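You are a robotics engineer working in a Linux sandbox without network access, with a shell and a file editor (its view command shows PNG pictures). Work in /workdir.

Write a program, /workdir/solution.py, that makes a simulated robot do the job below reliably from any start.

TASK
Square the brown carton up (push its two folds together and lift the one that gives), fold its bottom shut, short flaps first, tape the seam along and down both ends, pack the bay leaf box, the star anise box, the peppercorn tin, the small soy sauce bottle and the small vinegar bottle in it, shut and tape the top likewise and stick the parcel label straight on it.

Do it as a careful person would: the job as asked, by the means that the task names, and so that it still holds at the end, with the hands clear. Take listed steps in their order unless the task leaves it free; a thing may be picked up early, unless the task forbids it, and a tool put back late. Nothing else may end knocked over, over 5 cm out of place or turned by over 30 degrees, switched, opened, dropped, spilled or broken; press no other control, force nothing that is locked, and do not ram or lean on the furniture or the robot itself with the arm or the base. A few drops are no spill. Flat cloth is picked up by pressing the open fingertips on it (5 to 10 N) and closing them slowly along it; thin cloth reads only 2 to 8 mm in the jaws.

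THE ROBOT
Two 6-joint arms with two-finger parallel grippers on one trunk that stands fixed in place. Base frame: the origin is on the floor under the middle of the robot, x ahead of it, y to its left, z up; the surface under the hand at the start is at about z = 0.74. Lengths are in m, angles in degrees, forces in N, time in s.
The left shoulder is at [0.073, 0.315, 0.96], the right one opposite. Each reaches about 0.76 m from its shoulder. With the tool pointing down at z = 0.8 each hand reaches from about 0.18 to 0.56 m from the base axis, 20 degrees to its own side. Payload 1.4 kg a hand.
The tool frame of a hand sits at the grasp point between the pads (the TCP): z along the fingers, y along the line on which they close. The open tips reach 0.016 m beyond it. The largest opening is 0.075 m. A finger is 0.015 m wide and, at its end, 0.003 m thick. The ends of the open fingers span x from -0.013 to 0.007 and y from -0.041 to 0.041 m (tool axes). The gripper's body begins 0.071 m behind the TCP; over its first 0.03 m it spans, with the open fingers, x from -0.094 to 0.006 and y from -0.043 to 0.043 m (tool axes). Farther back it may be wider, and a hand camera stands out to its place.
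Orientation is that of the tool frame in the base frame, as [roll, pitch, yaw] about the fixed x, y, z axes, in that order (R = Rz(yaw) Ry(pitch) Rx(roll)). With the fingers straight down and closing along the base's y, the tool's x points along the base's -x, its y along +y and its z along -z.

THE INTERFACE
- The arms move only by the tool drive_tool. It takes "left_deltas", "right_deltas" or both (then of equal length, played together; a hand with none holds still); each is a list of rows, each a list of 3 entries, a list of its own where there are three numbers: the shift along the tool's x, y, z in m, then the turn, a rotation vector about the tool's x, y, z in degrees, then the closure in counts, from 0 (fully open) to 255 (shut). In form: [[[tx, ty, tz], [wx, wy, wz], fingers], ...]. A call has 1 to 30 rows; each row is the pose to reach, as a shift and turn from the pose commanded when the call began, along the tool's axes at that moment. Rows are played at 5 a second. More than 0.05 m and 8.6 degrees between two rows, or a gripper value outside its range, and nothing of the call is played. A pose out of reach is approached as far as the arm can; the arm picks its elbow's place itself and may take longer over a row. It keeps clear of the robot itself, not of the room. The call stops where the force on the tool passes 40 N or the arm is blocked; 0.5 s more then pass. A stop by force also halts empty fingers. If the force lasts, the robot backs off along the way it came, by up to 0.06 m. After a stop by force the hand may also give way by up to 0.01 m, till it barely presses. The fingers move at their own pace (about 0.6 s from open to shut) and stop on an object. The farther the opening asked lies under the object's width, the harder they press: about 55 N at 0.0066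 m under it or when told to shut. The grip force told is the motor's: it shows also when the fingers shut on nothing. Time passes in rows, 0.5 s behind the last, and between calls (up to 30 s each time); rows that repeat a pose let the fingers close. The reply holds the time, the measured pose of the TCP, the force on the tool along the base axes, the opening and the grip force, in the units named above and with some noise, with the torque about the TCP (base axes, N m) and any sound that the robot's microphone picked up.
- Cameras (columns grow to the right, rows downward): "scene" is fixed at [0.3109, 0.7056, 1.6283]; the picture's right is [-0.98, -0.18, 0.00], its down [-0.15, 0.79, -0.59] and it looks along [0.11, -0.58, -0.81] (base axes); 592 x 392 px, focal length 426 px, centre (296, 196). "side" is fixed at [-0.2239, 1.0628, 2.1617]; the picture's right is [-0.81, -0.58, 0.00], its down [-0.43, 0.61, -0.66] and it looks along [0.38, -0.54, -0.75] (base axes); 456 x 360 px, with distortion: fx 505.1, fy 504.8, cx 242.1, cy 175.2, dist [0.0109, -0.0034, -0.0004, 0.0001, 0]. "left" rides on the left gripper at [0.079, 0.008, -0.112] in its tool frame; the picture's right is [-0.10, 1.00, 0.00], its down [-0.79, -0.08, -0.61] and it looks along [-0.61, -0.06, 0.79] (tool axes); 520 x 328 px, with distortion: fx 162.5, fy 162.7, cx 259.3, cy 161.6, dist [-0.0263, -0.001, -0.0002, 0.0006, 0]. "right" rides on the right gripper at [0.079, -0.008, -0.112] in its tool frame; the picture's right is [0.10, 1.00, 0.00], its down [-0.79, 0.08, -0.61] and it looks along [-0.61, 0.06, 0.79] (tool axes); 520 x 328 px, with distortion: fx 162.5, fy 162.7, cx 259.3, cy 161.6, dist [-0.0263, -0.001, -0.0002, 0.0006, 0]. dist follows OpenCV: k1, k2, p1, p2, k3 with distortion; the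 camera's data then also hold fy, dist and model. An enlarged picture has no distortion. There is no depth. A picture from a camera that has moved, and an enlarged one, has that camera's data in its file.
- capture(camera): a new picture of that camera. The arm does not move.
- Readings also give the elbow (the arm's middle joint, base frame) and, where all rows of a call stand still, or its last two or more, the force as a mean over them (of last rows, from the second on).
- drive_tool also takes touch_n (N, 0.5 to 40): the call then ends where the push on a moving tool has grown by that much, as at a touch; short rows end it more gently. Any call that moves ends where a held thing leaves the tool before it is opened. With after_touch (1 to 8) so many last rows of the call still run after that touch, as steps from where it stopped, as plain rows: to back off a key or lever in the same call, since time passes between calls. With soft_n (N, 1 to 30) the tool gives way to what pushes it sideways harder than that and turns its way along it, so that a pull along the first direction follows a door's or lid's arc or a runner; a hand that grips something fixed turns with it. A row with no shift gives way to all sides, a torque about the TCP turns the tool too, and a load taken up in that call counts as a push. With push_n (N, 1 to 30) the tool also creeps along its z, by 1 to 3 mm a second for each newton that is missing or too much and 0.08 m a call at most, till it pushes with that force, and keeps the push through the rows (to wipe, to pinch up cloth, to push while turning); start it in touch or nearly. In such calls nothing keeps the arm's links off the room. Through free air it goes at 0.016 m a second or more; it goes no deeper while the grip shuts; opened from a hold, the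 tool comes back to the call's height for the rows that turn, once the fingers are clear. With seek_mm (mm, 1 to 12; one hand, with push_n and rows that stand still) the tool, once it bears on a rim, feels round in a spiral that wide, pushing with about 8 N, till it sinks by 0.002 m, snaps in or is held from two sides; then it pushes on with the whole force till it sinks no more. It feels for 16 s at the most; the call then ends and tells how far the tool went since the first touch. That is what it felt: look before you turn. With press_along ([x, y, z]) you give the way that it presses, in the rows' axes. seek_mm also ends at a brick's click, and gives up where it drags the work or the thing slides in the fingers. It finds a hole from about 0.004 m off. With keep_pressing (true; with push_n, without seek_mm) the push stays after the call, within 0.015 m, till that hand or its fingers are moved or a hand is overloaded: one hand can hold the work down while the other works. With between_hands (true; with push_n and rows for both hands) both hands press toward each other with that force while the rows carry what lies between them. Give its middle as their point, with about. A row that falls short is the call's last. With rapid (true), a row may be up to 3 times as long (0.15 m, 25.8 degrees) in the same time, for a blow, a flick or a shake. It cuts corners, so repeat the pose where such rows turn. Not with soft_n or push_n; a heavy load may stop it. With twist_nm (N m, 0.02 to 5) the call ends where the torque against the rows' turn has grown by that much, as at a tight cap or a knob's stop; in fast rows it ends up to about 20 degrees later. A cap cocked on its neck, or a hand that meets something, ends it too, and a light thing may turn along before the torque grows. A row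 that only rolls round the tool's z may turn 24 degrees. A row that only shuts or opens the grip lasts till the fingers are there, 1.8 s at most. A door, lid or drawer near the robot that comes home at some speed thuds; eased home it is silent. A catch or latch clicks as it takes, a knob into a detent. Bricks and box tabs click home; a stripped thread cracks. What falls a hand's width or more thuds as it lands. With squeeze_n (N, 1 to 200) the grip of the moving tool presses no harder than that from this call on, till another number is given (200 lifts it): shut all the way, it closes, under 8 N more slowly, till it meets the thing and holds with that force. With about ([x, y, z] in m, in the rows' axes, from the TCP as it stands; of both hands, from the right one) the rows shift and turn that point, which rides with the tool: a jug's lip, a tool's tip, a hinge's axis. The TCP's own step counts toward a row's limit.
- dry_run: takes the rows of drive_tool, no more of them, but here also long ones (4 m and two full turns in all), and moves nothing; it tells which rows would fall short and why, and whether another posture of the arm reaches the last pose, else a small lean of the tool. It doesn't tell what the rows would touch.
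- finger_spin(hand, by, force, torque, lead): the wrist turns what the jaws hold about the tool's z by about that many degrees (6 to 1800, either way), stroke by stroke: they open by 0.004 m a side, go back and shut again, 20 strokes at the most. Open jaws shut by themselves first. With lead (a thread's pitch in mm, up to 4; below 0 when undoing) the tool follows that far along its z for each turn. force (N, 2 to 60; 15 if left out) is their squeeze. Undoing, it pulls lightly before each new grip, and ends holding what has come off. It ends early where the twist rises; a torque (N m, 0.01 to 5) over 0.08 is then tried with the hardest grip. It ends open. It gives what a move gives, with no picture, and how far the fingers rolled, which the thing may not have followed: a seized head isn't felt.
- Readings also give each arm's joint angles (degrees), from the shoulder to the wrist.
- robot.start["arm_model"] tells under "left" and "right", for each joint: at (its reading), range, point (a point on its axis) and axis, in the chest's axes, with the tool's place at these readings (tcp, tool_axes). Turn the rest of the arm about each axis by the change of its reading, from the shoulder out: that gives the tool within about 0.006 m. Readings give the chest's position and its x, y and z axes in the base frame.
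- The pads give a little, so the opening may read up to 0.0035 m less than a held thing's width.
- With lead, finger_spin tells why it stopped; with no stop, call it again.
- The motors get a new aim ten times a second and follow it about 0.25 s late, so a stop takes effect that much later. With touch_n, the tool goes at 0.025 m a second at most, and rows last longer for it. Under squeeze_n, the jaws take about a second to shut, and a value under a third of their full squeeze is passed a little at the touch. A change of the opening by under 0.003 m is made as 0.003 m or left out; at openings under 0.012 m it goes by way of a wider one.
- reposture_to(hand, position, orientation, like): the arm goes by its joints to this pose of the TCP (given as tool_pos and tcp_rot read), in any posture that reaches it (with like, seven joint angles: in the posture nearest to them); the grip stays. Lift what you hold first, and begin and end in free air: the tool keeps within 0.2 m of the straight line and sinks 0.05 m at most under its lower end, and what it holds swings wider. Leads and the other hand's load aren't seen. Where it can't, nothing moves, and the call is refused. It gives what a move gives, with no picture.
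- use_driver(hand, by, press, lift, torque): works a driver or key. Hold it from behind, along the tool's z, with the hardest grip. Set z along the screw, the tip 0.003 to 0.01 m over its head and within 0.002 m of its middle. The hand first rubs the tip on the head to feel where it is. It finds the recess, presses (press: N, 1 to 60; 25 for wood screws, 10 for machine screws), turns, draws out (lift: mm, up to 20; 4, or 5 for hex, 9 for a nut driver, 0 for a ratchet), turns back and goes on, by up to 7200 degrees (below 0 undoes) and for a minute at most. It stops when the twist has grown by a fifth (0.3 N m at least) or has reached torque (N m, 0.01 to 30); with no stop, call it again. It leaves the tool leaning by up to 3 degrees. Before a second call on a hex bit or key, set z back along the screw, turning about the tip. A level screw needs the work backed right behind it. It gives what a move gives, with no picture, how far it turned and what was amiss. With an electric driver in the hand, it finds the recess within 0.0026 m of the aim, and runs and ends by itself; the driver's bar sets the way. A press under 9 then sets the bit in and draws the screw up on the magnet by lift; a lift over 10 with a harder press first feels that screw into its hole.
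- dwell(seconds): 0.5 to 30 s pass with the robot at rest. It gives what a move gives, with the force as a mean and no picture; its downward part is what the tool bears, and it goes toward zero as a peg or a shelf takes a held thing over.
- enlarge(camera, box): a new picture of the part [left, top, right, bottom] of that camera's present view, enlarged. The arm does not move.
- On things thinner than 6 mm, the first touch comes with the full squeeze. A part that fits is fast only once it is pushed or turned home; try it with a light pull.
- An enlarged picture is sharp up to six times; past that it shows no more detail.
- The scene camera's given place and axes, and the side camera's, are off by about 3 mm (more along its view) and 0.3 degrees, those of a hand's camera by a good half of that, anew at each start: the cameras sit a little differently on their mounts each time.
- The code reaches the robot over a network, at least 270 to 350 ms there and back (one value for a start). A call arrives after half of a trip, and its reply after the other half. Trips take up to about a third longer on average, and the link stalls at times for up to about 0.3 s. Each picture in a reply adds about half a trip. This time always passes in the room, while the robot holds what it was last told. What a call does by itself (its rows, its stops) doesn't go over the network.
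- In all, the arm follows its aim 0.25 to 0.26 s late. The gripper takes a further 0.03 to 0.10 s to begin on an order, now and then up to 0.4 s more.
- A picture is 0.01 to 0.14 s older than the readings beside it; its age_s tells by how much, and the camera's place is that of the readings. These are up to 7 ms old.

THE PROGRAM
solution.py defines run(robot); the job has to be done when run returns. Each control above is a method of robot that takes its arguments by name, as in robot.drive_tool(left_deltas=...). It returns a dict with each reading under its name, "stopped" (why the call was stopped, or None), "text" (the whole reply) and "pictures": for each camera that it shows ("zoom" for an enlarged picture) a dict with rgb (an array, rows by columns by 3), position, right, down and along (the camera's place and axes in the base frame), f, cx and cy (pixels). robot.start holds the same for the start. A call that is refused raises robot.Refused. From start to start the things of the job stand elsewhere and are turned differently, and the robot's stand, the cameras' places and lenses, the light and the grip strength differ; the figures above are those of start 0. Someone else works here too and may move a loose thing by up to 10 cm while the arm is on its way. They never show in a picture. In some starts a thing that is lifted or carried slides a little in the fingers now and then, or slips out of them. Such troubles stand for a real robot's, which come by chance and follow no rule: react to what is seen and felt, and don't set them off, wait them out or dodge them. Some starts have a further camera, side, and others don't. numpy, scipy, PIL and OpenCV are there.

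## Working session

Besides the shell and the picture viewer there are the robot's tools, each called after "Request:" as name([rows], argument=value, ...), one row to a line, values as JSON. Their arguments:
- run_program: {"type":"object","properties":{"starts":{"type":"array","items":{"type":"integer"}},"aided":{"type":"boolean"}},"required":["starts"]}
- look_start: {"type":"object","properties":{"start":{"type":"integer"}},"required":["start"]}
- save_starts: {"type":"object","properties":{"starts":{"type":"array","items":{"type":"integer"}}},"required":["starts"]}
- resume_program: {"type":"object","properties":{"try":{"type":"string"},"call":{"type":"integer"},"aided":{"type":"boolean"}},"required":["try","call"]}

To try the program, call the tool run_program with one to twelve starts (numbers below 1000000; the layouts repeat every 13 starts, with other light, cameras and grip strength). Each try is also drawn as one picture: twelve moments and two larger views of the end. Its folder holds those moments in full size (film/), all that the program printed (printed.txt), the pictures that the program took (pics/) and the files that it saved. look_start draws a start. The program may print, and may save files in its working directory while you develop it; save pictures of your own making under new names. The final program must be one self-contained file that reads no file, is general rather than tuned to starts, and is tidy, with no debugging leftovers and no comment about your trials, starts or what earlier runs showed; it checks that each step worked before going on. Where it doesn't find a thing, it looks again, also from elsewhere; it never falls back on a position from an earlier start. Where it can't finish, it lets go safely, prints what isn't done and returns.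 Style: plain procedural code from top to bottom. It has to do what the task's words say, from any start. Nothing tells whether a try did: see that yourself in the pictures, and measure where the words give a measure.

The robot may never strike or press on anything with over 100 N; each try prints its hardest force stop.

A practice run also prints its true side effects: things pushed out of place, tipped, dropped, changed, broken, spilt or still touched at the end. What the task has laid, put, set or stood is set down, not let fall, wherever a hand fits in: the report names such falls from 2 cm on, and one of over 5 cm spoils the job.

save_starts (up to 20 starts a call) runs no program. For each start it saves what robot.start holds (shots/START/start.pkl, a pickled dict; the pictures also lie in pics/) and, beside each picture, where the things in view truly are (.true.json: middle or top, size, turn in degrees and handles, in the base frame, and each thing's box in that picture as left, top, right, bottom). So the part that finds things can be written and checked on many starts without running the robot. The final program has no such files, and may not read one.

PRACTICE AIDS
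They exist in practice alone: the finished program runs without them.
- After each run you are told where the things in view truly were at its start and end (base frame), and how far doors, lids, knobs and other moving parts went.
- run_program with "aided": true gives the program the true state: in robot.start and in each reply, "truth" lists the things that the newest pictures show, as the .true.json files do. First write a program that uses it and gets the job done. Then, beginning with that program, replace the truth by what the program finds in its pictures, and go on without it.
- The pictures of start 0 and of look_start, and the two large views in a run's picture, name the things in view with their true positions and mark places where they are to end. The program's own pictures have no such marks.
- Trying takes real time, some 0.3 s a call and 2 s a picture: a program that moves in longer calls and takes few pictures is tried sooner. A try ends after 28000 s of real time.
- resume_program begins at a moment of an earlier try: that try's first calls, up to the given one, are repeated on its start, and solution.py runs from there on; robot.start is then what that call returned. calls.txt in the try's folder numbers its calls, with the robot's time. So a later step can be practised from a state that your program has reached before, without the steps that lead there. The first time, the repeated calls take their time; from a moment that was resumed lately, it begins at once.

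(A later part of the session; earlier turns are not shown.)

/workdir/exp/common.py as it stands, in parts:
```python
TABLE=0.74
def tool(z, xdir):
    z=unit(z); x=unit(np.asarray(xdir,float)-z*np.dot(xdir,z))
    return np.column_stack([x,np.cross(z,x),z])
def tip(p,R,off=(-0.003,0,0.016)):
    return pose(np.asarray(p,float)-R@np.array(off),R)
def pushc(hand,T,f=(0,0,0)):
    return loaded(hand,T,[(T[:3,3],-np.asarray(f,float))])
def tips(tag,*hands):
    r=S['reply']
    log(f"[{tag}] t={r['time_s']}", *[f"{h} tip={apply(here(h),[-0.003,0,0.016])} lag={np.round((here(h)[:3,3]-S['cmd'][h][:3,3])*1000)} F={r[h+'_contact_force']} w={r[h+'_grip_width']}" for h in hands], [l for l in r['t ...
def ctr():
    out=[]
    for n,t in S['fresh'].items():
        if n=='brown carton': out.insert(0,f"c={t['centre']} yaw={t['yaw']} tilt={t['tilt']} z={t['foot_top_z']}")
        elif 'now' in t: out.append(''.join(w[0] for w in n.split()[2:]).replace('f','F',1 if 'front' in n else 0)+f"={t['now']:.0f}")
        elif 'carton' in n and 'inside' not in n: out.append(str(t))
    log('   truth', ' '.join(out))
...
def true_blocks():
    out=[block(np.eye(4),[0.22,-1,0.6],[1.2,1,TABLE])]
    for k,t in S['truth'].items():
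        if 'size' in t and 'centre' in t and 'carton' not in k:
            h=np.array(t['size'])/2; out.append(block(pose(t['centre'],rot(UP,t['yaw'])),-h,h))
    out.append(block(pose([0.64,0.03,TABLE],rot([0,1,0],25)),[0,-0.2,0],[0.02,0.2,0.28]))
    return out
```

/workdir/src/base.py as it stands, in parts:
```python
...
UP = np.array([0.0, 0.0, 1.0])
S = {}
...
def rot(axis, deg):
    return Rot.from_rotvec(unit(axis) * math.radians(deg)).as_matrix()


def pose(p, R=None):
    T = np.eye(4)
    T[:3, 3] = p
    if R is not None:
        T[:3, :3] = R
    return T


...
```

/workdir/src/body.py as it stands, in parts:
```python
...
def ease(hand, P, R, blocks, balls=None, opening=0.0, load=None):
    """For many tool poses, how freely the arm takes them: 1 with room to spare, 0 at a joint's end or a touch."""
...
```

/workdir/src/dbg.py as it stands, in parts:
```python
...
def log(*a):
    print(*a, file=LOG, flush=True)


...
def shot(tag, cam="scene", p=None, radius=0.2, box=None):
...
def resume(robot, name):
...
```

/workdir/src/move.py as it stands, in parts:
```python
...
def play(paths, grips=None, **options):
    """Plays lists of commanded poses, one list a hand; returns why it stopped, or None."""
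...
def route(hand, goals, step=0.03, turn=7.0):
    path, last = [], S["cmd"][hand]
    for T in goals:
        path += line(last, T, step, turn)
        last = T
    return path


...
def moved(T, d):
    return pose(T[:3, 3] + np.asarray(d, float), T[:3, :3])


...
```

```bash
cd /workdir; for f in src/body.py src/box.py src/gun0.py exp/common.py exp/s7.py mk.sh last.sh tmp/lib.py; do echo "#### $f"; cat $f; done
```

```text
#### src/body.py


TIP = np.array([-0.003, 0.0, 0.016])
WRIST = np.array([-0.044, 0.0, -0.1663])
UPPER, FORE, KNEE, NECK = 0.264, 0.245, 0.06, 0.0741


def postures(hand, P, R):
    """Joint angles, distances from the joints' ends and the places of the joints, for many tool poses at once."""
    arm = S["arm"][hand]
    side = 1 if hand == "left" else -1
    foot, level = arm["point"][0], arm["point"][1][2]
    W = P + R @ WRIST
    h = np.arctan2(W[:, 1] - foot[1], W[:, 0] - foot[0])
    out = np.column_stack([np.cos(h), np.sin(h), 0 * h])
    across = np.column_stack([-np.sin(h), np.cos(h), 0 * h])
    along = R[:, :, 2]
    yaw = np.arcsin(np.clip((along * across).sum(1), -1, 1))
    pitch = np.arctan2(-along[:, 2], (along * out).sum(1))
    neck = out * np.cos(pitch)[:, None] - UP * np.sin(pitch)[:, None]
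    top = np.cross(neck, across)
    roll = np.arctan2((R[:, :, 1] * top).sum(1), -(R[:, :, 0] * top).sum(1))
    shoulder = np.array([foot[0], foot[1], level]) + 0.02 * out
    joint4 = W - NECK * neck
    r, z = ((joint4 - shoulder) * out).sum(1), joint4[:, 2] - level
    span, fore = np.hypot(r, z), math.hypot(FORE, KNEE)
    bend = np.arccos(np.clip((span ** 2 - UPPER ** 2 - fore ** 2) / (2 * UPPER * fore), -1, 1))
    lean = np.arctan2(r, z) - np.arctan2(fore * np.sin(bend), UPPER + fore * np.cos(bend))
    third = bend + math.atan2(KNEE, FORE)
    q = np.degrees(np.column_stack([-side * h, lean, third, pitch - lean - third + math.pi / 2, math.pi / 2 + side * yaw, -side * roll]))
    room = np.minimum(np.minimum(q - arm["low"], arm["high"] - q).min(1), q[:, 2] - 30)
    elbow = shoulder + UPPER * (out * np.sin(lean)[:, None] + UP * np.cos(lean)[:, None])
    knee = elbow + KNEE * (out * np.sin(lean + third - math.pi / 2)[:, None] + UP * np.cos(lean + third - math.pi / 2)[:, None])
    return q, room, dict(shoulder=shoulder, elbow=elbow, knee=knee, joint4=joint4, wrist=W, top=top, across=across)


def inverse(hand, T, q=None):
    q, room, _ = postures(hand, T[None, :3, 3], T[None, :3, :3])
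    return q[0], float(room[0])


def beads(a, b, radius, radius_b=None, n=None):
    n = n or max(2, math.ceil(np.linalg.norm(np.subtract(b, a)) / max(radius, 0.012)) + 1)
    return np.column_stack([np.linspace(a, b, n), np.linspace(radius, radius_b or radius, n)])


def hand_balls(opening):
    """Balls (x, y, z, radius) that fill the gripper and its camera, in the tool frame."""
    parts = []
    for side in (-1, 1):
        y = side * opening / 2
        parts.append(beads([0.003, y + side * 0.002, 0.014], [-0.005, y + side * 0.013, -0.062], 0.002, 0.012, 7))
        parts.append(beads([-0.009, y + side * 0.002, 0.014], [-0.076, y + side * 0.013, -0.062], 0.002, 0.012, 8))
        parts.append(beads([-0.016, y + side * 0.007, -0.02], [-0.04, y + side * 0.013, -0.062], 0.007, 0.012, 3))
    for x in (-0.008, -0.044, -0.080):
        parts.append(beads([x, -0.031, -0.086], [x, 0.031, -0.086], 0.016, n=4))
    parts.append(beads([-0.044, 0, -0.115], [-0.044, 0, -0.17], 0.033))
    parts.append(beads([0.0, 0, -0.125], [0.06, 0, -0.12], 0.008, n=5))
    parts.append([[0.085, 0, -0.119, 0.021]])
    return np.vstack(parts)


def arm_balls(at):
    """Balls that fill the arm's links, for the joint places of many postures."""
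    middles = [at["wrist"] + 0.045 * at["top"], at["wrist"] + 0.065 * at["top"], at["joint4"] + 0.012 * at["across"], at["joint4"] - 0.012 * at["across"],
               (at["joint4"] + at["wrist"]) / 2 + 0.02 * at["top"], at["elbow"]]
    radii = [0.036, 0.036, 0.04, 0.04, 0.033, 0.055]
    for s in np.linspace(0.15, 1, 6):
        middles.append(at["joint4"] + s * (at["knee"] - at["joint4"]))
        radii.append(0.037)
    return np.stack(middles, 1), np.array(radii)


def block(T, low, high):
    """A box between two corners of frame T, as (the inverse of its middle's pose, half sizes)."""
    low, high = np.asarray(low, float), np.asarray(high, float)
    return inv(T @ pose((low + high) / 2)), np.abs(high - low) / 2


def gaps(middles, blocks):
    """Distances from points to the nearest block."""
    flat = middles.reshape(-1, 3).astype(np.float32)
    least = np.full(len(flat), 1.0, np.float32)
    for back, half in blocks:
        d = np.abs(flat @ back[:3, :3].T.astype(np.float32) + back[:3, 3].astype(np.float32)) - half.astype(np.float32)
        inside = np.minimum(np.maximum(np.maximum(d[:, 0], d[:, 1]), d[:, 2]), 0)
        d = np.maximum(d, 0)
        least = np.minimum(least, np.sqrt(np.einsum("ij,ij->i", d, d)) + inside)
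    return least.reshape(middles.shape[:-1])


def outline(hand, T):
    """A few big balls round a hand and its forearm, for the other hand to keep off."""
    own = np.array([[-0.006, 0, -0.002, 0.018], [-0.02, 0, -0.035, 0.032], [-0.044, 0, -0.08, 0.06], [-0.044, 0, -0.14, 0.038], [0.03, 0, -0.122, 0.02], [0.085, 0, -0.119, 0.022]])
    middles, radii = arm_balls(postures(hand, T[None, :3, 3], T[None, :3, :3])[2])
    return np.vstack([np.column_stack([apply(T, own[:, :3]), own[:, 3]]), np.column_stack([middles[0], radii])])


SHELF = block(np.eye(4), [-0.15, -0.45, 0.86], [0.15, 0.45, 0.9])
POLE = block(np.eye(4), [-0.06, -0.05, 0.9], [0.06, 0.05, 1.8])


def ease(hand, P, R, blocks, balls=None, opening=0.0, load=None):
    """For many tool poses, how freely the arm takes them: 1 with room to spare, 0 at a joint's end or a touch."""
    q, room, at = postures(hand, P, R)
    score = np.minimum(room / 14, 1)
    fit = np.flatnonzero(score > -0.5)
    if len(fit):
        own = hand_balls(opening)
        reach = np.linalg.norm(np.abs(own[:, :3]) - [0, opening / 2, 0], axis=1) * 0 + np.hypot(own[:, 0] - TIP[0], own[:, 2] - TIP[2])
        slack = np.clip(0.022 - 0.25 * reach, 0, 1)
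        if load is not None:
            own, slack = np.vstack([own, load[:, :4]]), np.r_[slack, load[:, 4]]
        links, radii = arm_balls({k: v[fit] for k, v in at.items()})
        middles = np.concatenate([P[fit, None] + own[:, :3] @ R[fit].transpose(0, 2, 1), links], 1)
        radii, slack = np.r_[own[:, 3], radii], np.r_[slack, 0 * radii]
        clear = (gaps(middles, list(blocks) + [SHELF, POLE]) - radii + slack).min(1)
        for ball in balls if balls is not None else []:
            clear = np.minimum(clear, (np.linalg.norm(middles - ball[:3], axis=2) - radii).min(1) - ball[3] - 0.005)
        score[fit] = np.minimum(score[fit], clear / 0.02)
    return score


def attitudes(ahead):
    """Tool axes spread evenly over what a wrist can do when its arm points along a heading."""
    ways = [(0, 0)] + [(h, tilt) for tilt in range(12, 97, 12) for h in np.linspace(-180, 180, round(30 * math.sin(math.radians(tilt))), endpoint=False)
                       if tilt * -math.cos(math.radians(h)) < 25]
    return np.array([rot(UP, ahead + h) @ rot([0, 1, 0], -tilt) @ rot(UP, -h) @ np.diag([-1.0, 1, -1]) @ rot(UP, roll) for h, tilt in ways for roll in range(-120, 121, 15)])


def plan(hand, stops, wish=None, stiff=1.0, opening=0.0, point=TIP):
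    """Tool poses that take the fingertips through stops (place, blocks, balls) with the most room and little turning."""
    R = attitudes(heading(hand, np.mean([stop[0] for stop in stops], 0)))
    flat = R.reshape(len(R), 9).astype(np.float32)
    turn = np.degrees(np.arccos(np.clip((flat @ flat.T - 1) / 2, -1, 1)))
    step = stiff * ((turn / 60) ** 2 + turn / 150) + 50 * (turn > 32)
    total, came, scores = None, [], []
    for i, (place, blocks, balls) in enumerate(stops):
        score = ease(hand, place - R @ point, R, blocks, balls, opening)
        cost = 4 * (1 - score) ** 2 + 20 * (score < 0) + (wish(i, R) if wish else 0)
        if total is not None:
            through = total[:, None] + step
            came.append(through.argmin(0))
            cost = cost + through.min(0)
        total = cost
        scores.append(score)
    picks = [int(total.argmin())]
    for back in came[::-1]:
        picks.insert(0, int(back[picks[0]]))
    return [pose(stop[0] - R[k] @ point, R[k]) for stop, k in zip(stops, picks)], min(score[k] for score, k in zip(scores, picks))
#### src/box.py


TABLE = 0.74
HALF = np.array([0.11, 0.075, 0.0505])
CARD, FLAP, SHORT_FLAP = 0.0035, 0.076, 0.0735
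FLAPS = {"left": (1, 0), "right": (-1, 0), "back": (0, 1), "front": (0, -1)}


def flap_frame(B, name, end, angle):
    """Frame on a flap's hinge: x along it, y outward from the flap's face, z toward its free edge."""
    a, b = FLAPS[name]
    out = np.array([a, b, 0.0])
    up = np.array([0, 0, float(end)])
    c, s = math.cos(math.radians(angle)), math.sin(math.radians(angle))
    z, y = c * up - s * out, c * out + s * up
    return B @ pose(out * HALF + up * (HALF[2] - (CARD if a else 0)), np.column_stack([np.cross(y, z), y, z]))


def carton_blocks(B, top, bottom):
    """The walls and flaps of the squared carton, the flaps at angles (short, long) or one angle each."""
    blocks = []
    for name, (a, b) in FLAPS.items():
        wide = HALF[1] if a else HALF[0]
        blocks.append(block(flap_frame(B, name, 1, 0), [-wide, 0, -2 * HALF[2] + (2 * CARD if a else 0)], [wide, CARD, 0]))
        for end, angles in ((1, top), (-1, bottom)):
            angle = angles[name] if isinstance(angles, dict) else angles[0 if a else 1]
            blocks.append(block(flap_frame(B, name, end, angle), [-wide + 0.003, 0, 0], [wide - 0.003, CARD, SHORT_FLAP if a else FLAP]))
    return blocks


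def on_flap(B, name, end, angle, along=0.0, radius=0.055, off=0.003):
    return apply(flap_frame(B, name, end, angle), [along, CARD + off, radius])
#### src/gun0.py


STIFF = np.array([80.0, 80, 80, 10, 10, 10])
GRASP = pose([-0.062, -0.017, -0.003], leaning(0, 42))
ROLLER = np.array([0.1415, -0.0505, 0])
def gun_frame(t):
    return pose(t['centre'], rot(UP, t['yaw']))
def gun_at(roller, head, alpha):
    R = rot(UP, head) @ rot([0,1,0], alpha) @ rot([1,0,0], 90)
    return pose(np.asarray(roller) - R @ ROLLER, R)
def loaded(hand, T, forces):
    q, m = inverse(hand, T, joints(hand))
    F, p, a = forward(hand, q)
    tau = sum(np.cross(a, np.asarray(at) - p) @ np.asarray(f, float) for at, f in forces)
    qc = q - np.degrees(tau / STIFF)
    arm = S['arm'][hand]
    m = min(m, (qc - arm['low']).min(), (arm['high'] - qc).min())
    if m < 1: log('!! margin', m, q, qc)
    return forward(hand, qc)[0]
def gun_cmd(G, push=(0,0,0)):
    return loaded('right', G @ GRASP, [(apply(G,[0.02,0,-0.003]), [0,0,-4.0]), (apply(G,ROLLER), -np.asarray(push,float))])
def gun_now():
    return here('right') @ inv(GRASP)
def gstate(tag):
    G = gun_now(); r=S['reply']
    log(f"[{tag}] t={r['time_s']} stop={r['stopped']} roller={apply(G,ROLLER)} nose={G[:3,0]} n={G[:3,2]} F={r['right_contact_force']} w={r['right_grip_width']}", [l for l in r['text'].split('\n') if not l.startswith(('left','right_','right joints','chest','time'))])
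def resume_cmd(hand, T):
    S['cmd'][hand] = T
#### exp/common.py

TABLE=0.74
def tool(z, xdir):
    z=unit(z); x=unit(np.asarray(xdir,float)-z*np.dot(xdir,z))
    return np.column_stack([x,np.cross(z,x),z])
def tip(p,R,off=(-0.003,0,0.016)):
    return pose(np.asarray(p,float)-R@np.array(off),R)
def pushc(hand,T,f=(0,0,0)):
    return loaded(hand,T,[(T[:3,3],-np.asarray(f,float))])
def tips(tag,*hands):
    r=S['reply']
    log(f"[{tag}] t={r['time_s']}", *[f"{h} tip={apply(here(h),[-0.003,0,0.016])} lag={np.round((here(h)[:3,3]-S['cmd'][h][:3,3])*1000)} F={r[h+'_contact_force']} w={r[h+'_grip_width']}" for h in hands], [l for l in r['text'].split('\n') if not l.startswith(('left','right','chest','time'))] or '')
def ctr():
    out=[]
    for n,t in S['fresh'].items():
        if n=='brown carton': out.insert(0,f"c={t['centre']} yaw={t['yaw']} tilt={t['tilt']} z={t['foot_top_z']}")
        elif 'now' in t: out.append(''.join(w[0] for w in n.split()[2:]).replace('f','F',1 if 'front' in n else 0)+f"={t['now']:.0f}")
        elif 'carton' in n and 'inside' not in n: out.append(str(t))
    log('   truth', ' '.join(out))
def true_box():
    t=S['truth']['brown carton']; i=S['truth'].get('brown carton inside'); log('   T',t,i)
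def flat_frame():
    t=S['truth']['brown carton']
    return pose([t['centre'][0],t['centre'][1],TABLE],rot(UP,t['yaw']+90))
def lying(C):
    return C@pose([0,0,0.0785],np.array([[0,0,1.],[1,0,0],[0,1,0]]))
def true_blocks():
    out=[block(np.eye(4),[0.22,-1,0.6],[1.2,1,TABLE])]
    for k,t in S['truth'].items():
        if 'size' in t and 'centre' in t and 'carton' not in k:
            h=np.array(t['size'])/2; out.append(block(pose(t['centre'],rot(UP,t['yaw'])),-h,h))
    out.append(block(pose([0.64,0.03,TABLE],rot([0,1,0],25)),[0,-0.2,0],[0.02,0.2,0.28]))
    return out
#### exp/s7.py

def tipz(h): return apply(here(h),[-0.003,0,0.016])[2]-TABLE
def run(robot):
    begin(robot); dbg_begin(robot)
    U=-0.02
    t=S['truth']['brown carton']
    C=pose([t['centre'][0],t['centre'][1],TABLE],rot(UP,t['yaw']+90)); Rc=C[:3,:3]; S['C']=C
    RL=Rc@tool([0.3,-0.9,-1],[-1,0,0]); RR=Rc@tool([0.3,0.65,-1],[-1,0,0])
    def look(tag):
        shot(tag,'scene',apply(C,[0,-0.0,0.08]),0.22); ctr()
    def L(v,w,a=0): return tip(apply(C,[U,v,w]),rot(Rc[:,0],-a)@RL)
    def R(v,w,a=0): return tip(apply(C,[U,v,w]),rot(Rc[:,0],a*0.3)@RR)
    play({'left':route('left',[L(0.13,0.15),L(0.13,0.03)],0.025),'right':route('right',[R(-0.27,0.15),R(-0.27,0.03)],0.025)},{'left':SHUT,'right':SHUT})
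    play({'left':route('left',[L(0.13,0.001)],0.008),'right':route('right',[R(-0.27,-0.002)],0.008)}); tips('down','left','right')
    zl,zr=tipz('left'),tipz('right'); d=C[:3,1]; h=0.008
    play({'left':route('left',[L(0.125,zl+0.002),L(0.104,zl)],0.005),'right':route('right',[R(-0.272,zr+h+0.003),R(-0.266,zr+h+0.003)],0.005)})
    for k in range(3):
        log('h',tipz('right')-zr)
        go('right',moved(S['cmd']['right'],0.006*d+UP*(zr+h-tipz('right'))))
    log('h',tipz('right')-zr); tips('touch','left','right')
    TL,TR=here('left'),here('right')
    play({'left':route('left',[pushc('left',TL,-6*d-2*UP)],0.005),'right':route('right',[pushc('right',TR,7*d)],0.005)})
    for f in (13,18,24):
        play({'right':route('right',[pushc('right',moved(TR,0.035*UP+0.002*d),f*d-0.05*f*UP)],0.008),'left':route('left',[pushc('left',TL,-0.85*f*d-2*UP)],0.008)})
        note_truth(robot.capture(camera='side'))
        th=180-S['truth']['brown carton back wall']['now']; log('f',f,th)
        if th>5: break
    last=15
    def arc(a): return pose(TR[:3,3]+0.15*(1-math.cos(math.radians(a)))*d+(0.15*math.sin(math.radians(a))-0.005-0.012*min(a,90)/90)*UP,rot(Rc[:,0],min(a,70)*0.3)@TR[:3,:3])
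    for th in (40,60,75,90,105,120,135):
        A=np.arange(last+2.5,th+1,2.5); last=th
        path=[pushc('right',arc(a),max(3,8-a*0.05)*(d*math.cos(math.radians(min(a,40)*0.6))-UP*math.sin(math.radians(min(a,40)*0.6)))) for a in A]
        lpath=[pushc('left',tip(apply(TL,[-0.003,0,0.016]),rot(Rc[:,0],-np.clip(a-60,0,12))@TL[:3,:3]),-4*d-3*UP) for a in A]
        play({'right':path,'left':lpath}); tips(f'th{th}','left','right')
        look(f'th{th}')
    play({'right':[arc(a) for a in np.arange(130,15,-5)]}); look('back')
    robot.dwell(seconds=10); look('10 s later')
#### mk.sh
#!/bin/bash
cd /workdir; cat src/base.py src/kin.py src/move.py src/dbg.py "$@" > solution.py; python3 -m py_compile solution.py
#### last.sh
#!/bin/bash
d=$(ls -d /workdir/runs/* | sort -V | tail -1); echo $d; cat $d/log.txt; rm -f /workdir/tmp/m?.jpg; cp $d/m*.jpg /workdir/tmp/ 2>/dev/null; tail -n 5 $d/printed.txt | cut -c1-300; date +%T
#### tmp/lib.py
import pickle,sys
exec(open('/workdir/src/base.py').read())
exec(open('/workdir/src/kin.py').read())
st=pickle.load(open('/workdir/shots/0/start.pkl','rb'))
load_arms(st)
import json,glob
def loadpic(path):
    c=json.load(open(path.replace('.png','.json')))
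    c={k:(np.array(v) if isinstance(v,list) else v) for k,v in c.items()}
    c['rgb']=cv2.imread(path)[...,::-1].copy()
    return c
def ray_(c,u,v):
    return c['along']+c['right']*(u-c['cx'])/c['f']+c['down']*(v-c['cy'])/c['f']
def onz(c,u,v,z):
    d=ray_(c,u,v); return c['position']+d*(z-c['position'][2])/d[2]
def proj_(c,P):
    d=np.asarray(P,float)-c['position']; z=d@c['along']
    x,y=d@c['right']/z,d@c['down']/z
    if 'dist' in c:
        k1,k2,p1,p2,k3=c['dist']; r2=x*x+y*y; s=1+k1*r2+k2*r2*r2
        x,y=x*s+2*p1*x*y+p2*(r2+2*x*x),y*s+p1*(r2+2*y*y)+2*p2*x*y
    return np.stack([c['cx']+c['f']*x,c['cy']+c.get('fy',c['f'])*y],-1)
def ortho_(c,T,xr,yr,res):
    xs=np.arange(xr[0],xr[1],res); ys=np.arange(yr[1],yr[0],-res)
    X,Y=np.meshgrid(xs,ys); P=apply(T,np.stack([X,Y,0*X],-1))
    uv=proj_(c,P).astype(np.float32)
    return cv2.remap(c['rgb'],uv[...,0],uv[...,1],cv2.INTER_CUBIC)
def grid(im,xr,yr,res,step=0.02):
    im=np.ascontiguousarray(im)
    for x in np.arange(math.ceil(xr[0]/step)*step,xr[1],step):
        u=int(round((x-xr[0])/res)); im[::4,min(u,im.shape[1]-1)]=(0,255,255); cv2.putText(im,f'{x*1000:.0f}',(u+1,10),0,0.35,(255,255,255),1)
    for y in np.arange(math.ceil(yr[0]/step)*step,yr[1],step):
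        v=int(round((yr[1]-y)/res)); im[min(v,im.shape[0]-1),::4]=(0,255,255); cv2.putText(im,f'{y*1000:.0f}',(1,v-1),0,0.35,(255,255,255),1)
    return im
exec(open('/workdir/src/move.py').read()); exec(open("/workdir/src/body.py").read()); exec(open("/workdir/src/box.py").read()); exec(open('/workdir/src/gun0.py').read()); exec(open('/workdir/exp/common.py').read())
```

```bash
cd /workdir; ls runs; cat runs/021_start0/calls.txt | tail -30; cat runs/021_start0/log.txt | tail -30; cat exp/f2.py; echo ----; cat exp/b1.py; ls runs/021_start0 runs/021_start0/film
```

```text
002_start0
003_start0
004_start0
005_start0
006_start0
007_start0
008_start0
009_start0
010_start0
011_start0
012_start0
013_start0
014_start0
015_start0
016_start0
017_start0
018_start0
019_start0
020_start0
021_start0
022_start0
24 37.5 s capture
25 68.5 s dwell
26 69.0 s capture
27 73.4 s drive_tool
28 73.8 s capture
29 84.8 s dwell
30 85.2 s capture
31 92.4 s drive_tool
32 93.9 s drive_tool
33 94.2 s capture
34 125.3 s dwell
35 156.2 s dwell
36 187.1 s dwell
37 187.5 s capture
38 191.8 s drive_tool
39 192.1 s capture
40 203.2 s dwell
41 203.6 s capture
42 210.6 s drive_tool
43 212.1 s drive_tool
44 212.7 s capture
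45 214.7 s dwell
46 215.1 s capture
47 219.4 s drive_tool
48 219.8 s capture
49 230.8 s dwell
50 231.2 s capture
51 238.3 s drive_tool
52 239.8 s drive_tool
53 240.1 s capture
resumed at 36.9 state of 36.5
begin 128.3 [0.421, 0.035, 0.748] 3
held 30 129.4 [0.421, 0.033, 0.748] 3
back 77.1 [0.421, 0.033, 0.742] 0
10 s later 77.1 [0.421, 0.033, 0.742] 0
again 132.2 [0.424, 0.023, 0.748] 3
held 90 133.3 [0.424, 0.023, 0.748] 3
back 90.1 [0.423, 0.033, 0.742] 0
10 s later 90.1 [0.423, 0.033, 0.742] 0
again 131.4 [0.427, 0.023, 0.747] 3
held 1 131.5 [0.427, 0.023, 0.748] 3
back 90.1 [0.426, 0.033, 0.742] 0
10 s later 90.1 [0.426, 0.033, 0.742] 0
again 131.7 [0.43, 0.023, 0.748] 3

def run(robot):
    resume(robot,'019_start0')
    C=pose([0.42,0.047,TABLE],rot(UP,-1)); Rc=C[:3,:3]; d=C[:3,1]
    def look(tag):
        note_truth(robot.capture(camera='scene')); log(tag,S['truth']['brown carton left wall']['now'],S['truth']['brown carton']['centre'],S['truth']['brown carton']['tilt'])
    RR=Rc@tool([0.3,0.65,-1],[-1,0,0]); TR=tip([0.3953,-0.2146,0.7505],RR)
    def arc(a): return pose(TR[:3,3]+0.15*(1-math.cos(math.radians(a)))*d+(0.15*math.sin(math.radians(a))-0.005-0.012*min(a,90)/90)*UP,rot(Rc[:,0],min(a,70)*0.3)@TR[:3,:3])
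    look('begin')
    for hold in (30,90,1):
        for k in range(0,hold,30): robot.dwell(seconds=min(30,hold))
        look(f'held {hold}')
        play({'right':[arc(a) for a in np.arange(115,35,-5)]}); look('back')
        robot.dwell(seconds=10); look('10 s later')
        play({'right':[arc(a) for a in np.arange(40,121,2.5)]}); look('again')
----

def over(tag,cam,p,r):
    pic=shot(tag,cam,p,r); im=np.ascontiguousarray(pic['rgb'][...,::-1]); im=cv2.convertScaleAbs(im,alpha=1.6)
    o=im.copy()
    for h in HANDS:
        for b in arm_beads(h,joints(h),width(h)):
            uv,z=cam_project(pic,b[:3]); cv2.circle(o,tuple(int(x) for x in uv),int(b[3]*pic['f']/z),(0,255,0),-1)
    m=(o!=im).any(2).astype(np.uint8); cs,_=cv2.findContours(m,cv2.RETR_LIST,cv2.CHAIN_APPROX_NONE); cv2.drawContours(im,cs,-1,(0,255,0),1)
    SHOTS[-1]=cv2.resize(im,(592,392))
def run(robot):
    begin(robot); dbg_begin(robot)
    go('right',pose([0.3,-0.5,1.0],leaning(-20,20)))
    for tag,R,g in (('a',leaning(-10,80),SHUT),('b',leaning(-10,80,80),SHUT),('c',leaning(-10,80,-70),OPEN),('d',leaning(-50,60,20),OPEN)):
        T=pose([0.52,0.15,1.03],R); go('left',T,grip=g); robot.dwell(seconds=0.5)
        over(tag,'scene',apply(T,[-0.03,0,-0.11]),0.14); over(tag,'side',apply(T,[-0.03,0,-0.11]),0.17)
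    shot('all','side')
    for T in (pose([0.3,0.1,0.8],leaning(-30,60)),pose([0.33,0.15,0.8],leaning(0,80)),pose([0.36,0.15,0.8],leaning(0,90))):
        D=inv(S['cmd']['left'])@T
        log(inverse('left',T),robot.dry_run(left_deltas=[[D[:3,3].tolist(),rotvec(D[:3,:3]).tolist(),0]])['text'])
runs/021_start0:
calls.txt
film
film.png
log.txt
pics
printed.txt
solution.py
state.pkl

runs/021_start0/film:
00_31s.png
01_37s.png
02_69s.png
03_85s.png
04_92s.png
05_125s.png
06_187s.png
07_192s.png
08_204s.png
09_215s.png
10_231s.png
11_240s.png
```

View /workdir/start0/pics/000_scene.png

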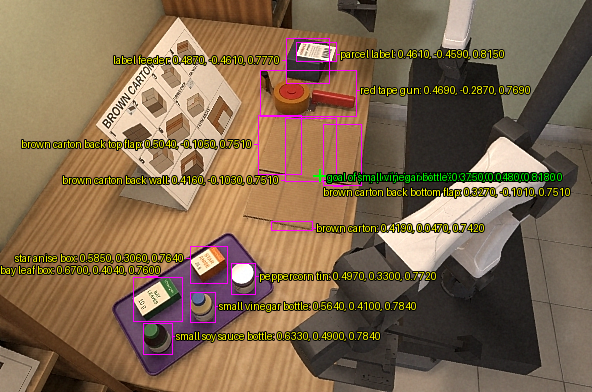

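```bash
cd /workdir; cat > tmp/t7.py <<'EOF'
exec(open('/workdir/tmp/lib.py').read())
S['truth']={t['name']:t for t in json.load(open('/workdir/shots/0/pics/000_scene.true.json'))} if False else {}
f=glob.glob('/workdir/shots/0/pics/*scene.true.json')[0]
d=json.load(open(f)); d=d if isinstance(d,list) else d.get('things',d)
S['truth']={t['name']:t for t in d}
for t in d: print(t)
C=pose([0.423,0.033,TABLE],rot(UP,0))
def pinchR(s,psi,eps,roll=0):
    e=np.array([math.cos(math.radians(eps)),0,-math.sin(math.radians(eps))])
    z=math.cos(math.radians(psi))*np.array([0,-s,0])+math.sin(math.radians(psi))*e
    return tool(z,e)@rot(UP,roll)
bl=true_blocks()
for psi in (25,35,45):
  for e0 in (10,22,35):
    out=[]
    for h,s in (('left',1),('right',-1)):
        Ts=[tip([0.41,0.0+s*0.1135,z],pinchR(s,psi,e0+a)) for a,z in ((0,0.82),(0,0.9),(30,0.9),(60,0.9),(90,0.9),(90,0.88))]
        P=np.array([T[:3,3] for T in Ts]); R=np.array([T[:3,:3] for T in Ts])
        out.append(np.round(ease(h,P,R,bl),2))
    print(psi,e0,*out)
EOF
python3 tmp/t7.py
```

```text
{'name': 'brown carton', 'centre': [0.419, 0.047, 0.742], 'size': [0.22, 0.101, 0.004], 'yaw': -91.0, 'tilt': 0, 'foot_top_z': [0.74, 0.743], 'box': [271, 221, 312, 230]}
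{'name': 'bay leaf box', 'centre': [0.67, 0.404, 0.76], 'size': [0.048, 0.085, 0.032], 'yaw': 139.0, 'tilt': 0, 'foot_top_z': [0.744, 0.776], 'box': [133, 277, 182, 321]}
{'name': 'brown carton inside', 'top': [0.375, 0.048, 0.818], 'size': [0.208, 0.138], 'yaw': -91.0}
{'name': 'star anise box', 'centre': [0.585, 0.306, 0.764], 'size': [0.045, 0.065, 0.04], 'yaw': 139.0, 'tilt': 0, 'foot_top_z': [0.744, 0.784], 'box': [190, 246, 227, 283]}
{'name': 'peppercorn tin', 'centre': [0.497, 0.33, 0.772], 'size': [0.05, 0.05, 0.056], 'yaw': 139.0, 'tilt': 0, 'foot_top_z': [0.744, 0.8], 'box': [231, 263, 255, 294]}
{'name': 'small soy sauce bottle', 'centre': [0.633, 0.49, 0.784], 'size': [0.044, 0.044, 0.081], 'yaw': 139.0, 'tilt': 0, 'foot_top_z': [0.744, 0.825], 'box': [143, 323, 172, 354]}
{'name': 'small vinegar bottle', 'centre': [0.564, 0.41, 0.784], 'size': [0.044, 0.044, 0.081], 'yaw': 139.0, 'tilt': 0, 'foot_top_z': [0.744, 0.825], 'box': [190, 292, 215, 322]}
{'name': 'parcel label', 'centre': [0.461, -0.459, 0.815], 'size': [0.076, 0.114, 0.0], 'yaw': -94.0, 'tilt': 0, 'foot_top_z': [0.814, 0.816], 'box': [296, 42, 336, 61]}
{'name': 'label feeder', 'centre': [0.487, -0.461, 0.777], 'size': [0.12, 0.118, 0.075], 'yaw': -94.0, 'tilt': 0, 'foot_top_z': [0.74, 0.815], 'box': [286, 38, 329, 83]}
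{'name': 'red tape gun', 'centre': [0.469, -0.287, 0.769], 'size': [0.307, 0.125, 0.058], 'yaw': -4.0, 'tilt': 0, 'foot_top_z': [0.74, 0.798], 'handles': [[0.375, -0.298, 0.769]], 'box': [260, 70, 356, 116]}
{'name': 'brown carton right bottom flap', 'centre': [0.33, -0.136, 0.744], 'handles': [[0.301, -0.111, 0.744]], 'moves': 'turns', 'axis': [0.03, 1.0, -0.03], 'pivot': [0.368, -0.137, 0.744], 'now': -0.0, 'shut_open': [90.0, 0.0]}
{'name': 'brown carton back bottom flap', 'centre': [0.327, -0.101, 0.751], 'handles': [[0.296, -0.135, 0.751]], 'moves': 'turns', 'axis': [-0.03, -1.0, 0.0], 'pivot': [0.365, -0.102, 0.751], 'now': 0.0, 'shut_open': [90.0, 0.0], 'box': [323, 124, 361, 185]}
{'name': 'brown carton back wall', 'centre': [0.416, -0.103, 0.751], 'moves': 'turns', 'axis': [-1.0, 0.03, 0.0], 'pivot': [0.413, -0.213, 0.749], 'now': 178.0, 'shut_open': [90.0, 0.0], 'box': [285, 118, 336, 181]}
{'name': 'brown carton back top flap', 'centre': [0.504, -0.105, 0.751], 'handles': [[0.534, -0.106, 0.751]], 'moves': 'turns', 'axis': [0.03, 1.0, 0.0], 'pivot': [0.466, -0.104, 0.751], 'now': 0.0, 'shut_open': [90.0, 0.0], 'box': [258, 115, 301, 174]}
25 10 [-1.98 -0.53  1.    1.    1.    1.  ] [-1.98 -0.53  1.    1.    1.    1.  ]
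25 22 [-0.65  1.    1.    1.    1.    1.  ] [-0.65  1.    1.    1.    1.    1.  ]
25 35 [1.   1.   1.   1.   0.46 0.71] [-0.6   1.    1.    1.    0.46  0.71]
35 10 [-2.35 -0.73  1.    1.    1.    1.  ] [-2.35 -0.73  1.    1.    1.    1.  ]
35 22 [-0.86  0.89  1.    1.    1.    1.  ] [-0.86  0.89  1.    1.    1.    1.  ]
35 35 [1.   1.   1.   1.   0.   0.26] [0.2  1.   1.   1.   0.   0.26]
45 10 [-2.52 -0.78  1.    1.    1.    1.  ] [-2.52 -0.78  1.    1.    1.    1.  ]
45 22 [-0.86  0.76  1.    1.    0.93  1.  ] [-0.86  0.76  1.    1.    0.93  1.  ]
45 35 [ 1.    1.    1.    1.   -0.49 -0.21] [ 1.    1.    1.    1.   -0.49 -0.21]
```

```bash
cd /workdir; cat >> exp/common.py <<'EOF'
def pinchR(s,psi,eps,roll=0,Rc=np.eye(3)):
    e=np.array([math.cos(math.radians(eps)),0,-math.sin(math.radians(eps))])
    z=math.cos(math.radians(psi))*np.array([0,-s,0])+math.sin(math.radians(psi))*e
    return Rc@tool(z,e)@rot(UP,roll)
SIDES=(('left',1),('right',-1))
def both(goals,step=0.025,turn=7,**o):
    rs={h:route(h,g,step,turn) for h,g in goals.items()}
    return play(rs,**o)
def two(tag,p,r=0.22):
    shot(tag,'scene',p,r); a=dict(S['fresh']); shot(tag,'side',p,r*1.1); S['fresh']={**a,**S['fresh']}; log(tag); ctr()
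EOF
cat > exp/t1.py <<'EOF'

def run(robot):
    resume(robot,'021_start0')
    c=np.array([0.423,0.033,0.8185])
    two('begin',c)
    both({h:[moved(S['cmd'][h],[0,s*0.02,0.06])] for h,s in SIDES})
    def P(s,u,v,z,psi,eps): return tip(c+[u,s*v,z],pinchR(s,psi,eps))
    U=-0.012
    both({h:[P(s,U,0.15,0.08,42,35),P(s,U,0.135,0.0,42,35)] for h,s in SIDES}); tips('near','left','right')
    both({h:[P(s,U,0.118,0.0,42,35)] for h,s in SIDES},0.005); tips('touch','left','right')
    F=7
    def Q(h,s,u,z,psi,eps): return pushc(h,P(s,u,0.1135,z,psi,eps),[0,-s*F,0.5])
    both({h:[Q(h,s,U,0,42,35)] for h,s in SIDES},0.005); tips('pinch','left','right')
    two('pinch',c)
    both({h:[Q(h,s,U,0.1,38,35)] for h,s in SIDES},0.01); tips('lift','left','right')
    two('lift',c+[0,0,0.05])
    play({h:[Q(h,s,U,0.1,38-18*a/90,35+a) for a in np.arange(5,91,5)] for h,s in SIDES}); tips('turned','left','right')
    two('turned',c+[0,0,0.05])
    both({h:[Q(h,s,U,0.06,20,125)] for h,s in SIDES},0.005); tips('down','left','right')
    two('down',c+[0,0,0.05])
    both({h:[P(s,U,0.114,0.06,20,125),P(s,U,0.135,0.06,20,125)] for h,s in SIDES},0.005); tips('free','left','right')
    robot.dwell(seconds=2)
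    two('free',c+[0,0,0.05])
EOF
cat > mk.sh <<'EOF'
#!/bin/bash
cd /workdir; cat src/base.py src/kin.py src/move.py src/dbg.py src/body.py src/box.py src/gun0.py exp/common.py "$@" > solution.py; python3 -m py_compile solution.py
EOF
./mk.sh exp/t1.py
```

```text
(no output)
```

Request:
resume_program(try="021_start0", call=40, aided=true)

```text
start 0: the program ran to its end; ended at 238 s after 21 calls; force stops 0; side effects: padala carton back top is still touched; picture: runs/023_start0/film.png
truly, at the start (base frame, m): brown carton middle [0.419, 0.047, 0.742], turned -91.0 degrees; bay leaf box middle [0.67, 0.404, 0.76], turned 139.0 degrees; brown carton inside top [0.375, 0.048, 0.818], turned -91.0 degrees; star anise box middle [0.585, 0.306, 0.764], turned 139.0 degrees; peppercorn tin middle [0.497, 0.33, 0.772], turned 139.0 degrees; small soy sauce bottle middle [0.633, 0.49, 0.784], turned 139.0 degrees; small vinegar bottle middle [0.564, 0.41, 0.784], turned 139.0 degrees; parcel label middle [0.461, -0.459, 0.815], turned -94.0 degrees; label feeder middle [0.487, -0.461, 0.777], turned -94.0 degrees; red tape gun middle [0.469, -0.287, 0.769], turned -4.0 degrees; brown carton right bottom flap middle [0.33, -0.136, 0.744], turned to -0.0 degrees (shut 90.0, open 0.0); brown carton back bottom flap middle [0.327, -0.101, 0.751], turned to 0.0 degrees (shut 90.0, open 0.0); brown carton back wall middle [0.416, -0.103, 0.751], turned to 178.0 degrees (shut 90.0, open 0.0); brown carton back top flap middle [0.504, -0.105, 0.751], turned to 0.0 degrees (shut 90.0, open 0.0)
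truly, at the end (base frame, m): brown carton middle [0.326, 0.038, 0.743], turned -90.0 degrees; bay leaf box middle [0.67, 0.404, 0.76], turned 139.0 degrees; brown carton inside top [0.284, 0.038, 0.821], turned -90.0 degrees; star anise box middle [0.585, 0.306, 0.764], turned 139.0 degrees; peppercorn tin middle [0.497, 0.33, 0.772], turned 139.0 degrees; small soy sauce bottle middle [0.633, 0.49, 0.784], turned 139.0 degrees; small vinegar bottle middle [0.564, 0.41, 0.784], turned 139.0 degrees; parcel label middle [0.461, -0.459, 0.815], turned -94.0 degrees; brown carton left top flap middle [0.413, 0.128, 0.815], turned to -1.4 degrees (shut 90.0, open 0.0); brown carton right top flap middle [0.413, -0.096, 0.814], turned to 0.0 degrees (shut 90.0, open 0.0); brown carton back top flap middle [0.419, -0.007, 0.885], turned to 4.2 degrees (shut 90.0, open 0.0); brown carton left wall middle [0.329, 0.127, 0.817], turned to 72.5 degrees (shut 90.0, open 0.0); brown carton right wall middle [0.328, -0.096, 0.816], turned to 72.5 degrees (shut 90.0, open 0.0); brown carton back wall middle [0.33, -0.007, 0.89], turned to 107.5 degrees (shut 90.0, open 0.0); brown carton left bottom flap middle [0.244, 0.127, 0.819], turned to 1.4 degrees (shut 90.0, open 0.0); brown carton right bottom flap middle [0.243, -0.095, 0.818], turned to 1.4 degrees (shut 90.0, open 0.0)
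truly, parts that move: brown carton right bottom flap turns from 90 (shut) to 0 (open) degrees: -0 at the start, -0 to 11.7 on the way, 1.4 at the end; brown carton back bottom flap turns from 90 (shut) to 0 (open) degrees: 0 at the start, 0 to 0 on the way, 0 at the end; brown carton back wall turns from 90 (shut) to 0 (open) degrees: 178 at the start, 46.7 to 178 on the way, 107.5 at the end; brown carton back top flap turns from 90 (shut) to 0 (open) degrees: 0 at the start, 0 to 4.3 on the way, 4.2 at the end; brown carton left wall turns from 90 (shut) to 0 (open) degrees: 92.3 at the start, 72.5 to 133.3 on the way, 72.5 at the end; brown carton right wall turns from 90 (shut) to 0 (open) degrees: 92.3 at the start, 72.5 to 133.3 on the way, 72.5 at the end; brown carton left bottom flap turns from 90 (shut) to 0 (open) degrees: 0 at the start, 0 to 10.3 on the way, 1.4 at the end; brown carton left top flap turns from 90 (shut) to 0 (open) degrees: 0 at the start, -1.4 to 1.3 on the way, -1.4 at the end
```

```bash
cd /workdir; ./last.sh
```

```text
/workdir/runs/023_start0
resumed at 203.2 state of 191.8
begin
   truth c=[0.423, 0.033, 0.742] yaw=-90.0 tilt=0 z=[0.74, 0.743] lw=90 lbf=-0 rw=90 rbf=0 ltf=-0 Fbf=-0 rtf=0 Ftf=0
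[near] t=211.6 left tip=[0.4137 0.1686 0.8206] lag=[3. 1. 2.] F=[-0.4, 1.3, 2.9] w=0.0 right tip=[ 0.4099 -0.1054  0.8204] lag=[-1. -3.  2.] F=[-0.7, -1.4, 2.7] w=0.0 
[touch] t=213.3 left tip=[0.4117 0.1529 0.8192] lag=[1. 2. 1.] F=[-0.9, 3.2, 3.4] w=0.0 right tip=[ 0.41   -0.0897  0.818 ] lag=[-1. -5. -0.] F=[-0.6, -3.0, 3.6] w=0.0 
[pinch] t=215.9 left tip=[0.4092 0.1432 0.822 ] lag=[ 7. 22. -9.] F=[-1.6, 9.5, 2.0] w=0.0 right tip=[ 0.4071 -0.0792  0.8207] lag=[  4. -27. -16.] F=[-0.5, -10.0, -2.1] w=0.0 
pinch
   truth c=[0.42, 0.035, 0.743] yaw=-90.0 tilt=1 z=[0.74, 0.745] rw=87 lw=87 rbf=12 lbf=10 ltf=-0 rtf=0 bw=93 Fbf=0 bbf=0
[lift] t=220.0 left tip=[0.4083 0.1437 0.9158] lag=[  8.  21. -15.] F=[-0.1, 5.3, -3.4] w=0.0 right tip=[ 0.4085 -0.0799  0.9154] lag=[  8. -25. -20.] F=[-0.8, -4.0, -4.7] w=0.0 
lift
   truth c=[0.342, 0.034, 0.803] yaw=-89.0 tilt=29 z=[0.776, 0.831] rw=87 lw=87 ltf=-0 rtf=0 rbf=2 lbf=2 bw=93 btf=0
!! margin -0.658288071827485 [ -0.2844  43.3634  78.9001  88.3735  21.1435 -90.6827] [  1.4822  43.2456  78.8521  88.6583  16.761  -90.6195]
!! margin -6.4491386746801 [ -0.5303  46.9894  75.0792  94.1063  20.3086 -91.2516] [  1.2366  46.8727  75.04    94.4491  16.0431 -91.1791]
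[turned] t=225.7 left tip=[0.4137 0.1256 0.9283] lag=[ 1. -3. -1.] F=[-1.3, -1.6, 0.8] w=0.0 right tip=[ 0.4056 -0.0631  0.9316] lag=[-2.  0.  0.] F=[-6.2, 1.9, 0.4] w=0.0 
turned
   truth c=[0.326, 0.038, 0.742] yaw=-90.0 tilt=0 z=[0.74, 0.743] ltf=1 btf=0 rtf=0 lw=86 bw=94 rw=86 lbf=1 rbf=1
!! margin 0.2799522769214491 [ -0.5303  50.5919  78.2058  87.3772  20.3086 -91.2516] [  1.2366  50.4771  78.1718  87.72    16.0429 -91.1791]
[down] t=229.8 left tip=[0.4148 0.1227 0.905 ] lag=[ 2. -6. 15.] F=[-1.8, -0.3, 4.3] w=0.0 right tip=[ 0.41   -0.0619  0.8998] lag=[1. 1. 8.] F=[-0.3, 0.0, 1.7] w=0.0 
down
   truth c=[0.326, 0.038, 0.743] yaw=-90.0 tilt=1 z=[0.74, 0.745] ltf=1 rtf=0 btf=4 lw=84 rw=84 bw=96 Ftf=1 lbf=1
[free] t=233.7 left tip=[0.4175 0.1632 0.8769] lag=[ 6. -5. -1.] F=[-4.3, -3.0, 0.5] w=0.0 right tip=[ 0.4108 -0.0973  0.8913] lag=[-0.  5. 12.] F=[-4.7, 1.0, 2.2] w=0.0 
free
   truth c=[0.326, 0.038, 0.743] yaw=-90.0 tilt=2 z=[0.74, 0.746] ltf=-1 rtf=0 btf=4 lw=72 rw=72 bw=108 lbf=1 Ftf=2
13:02:53
```

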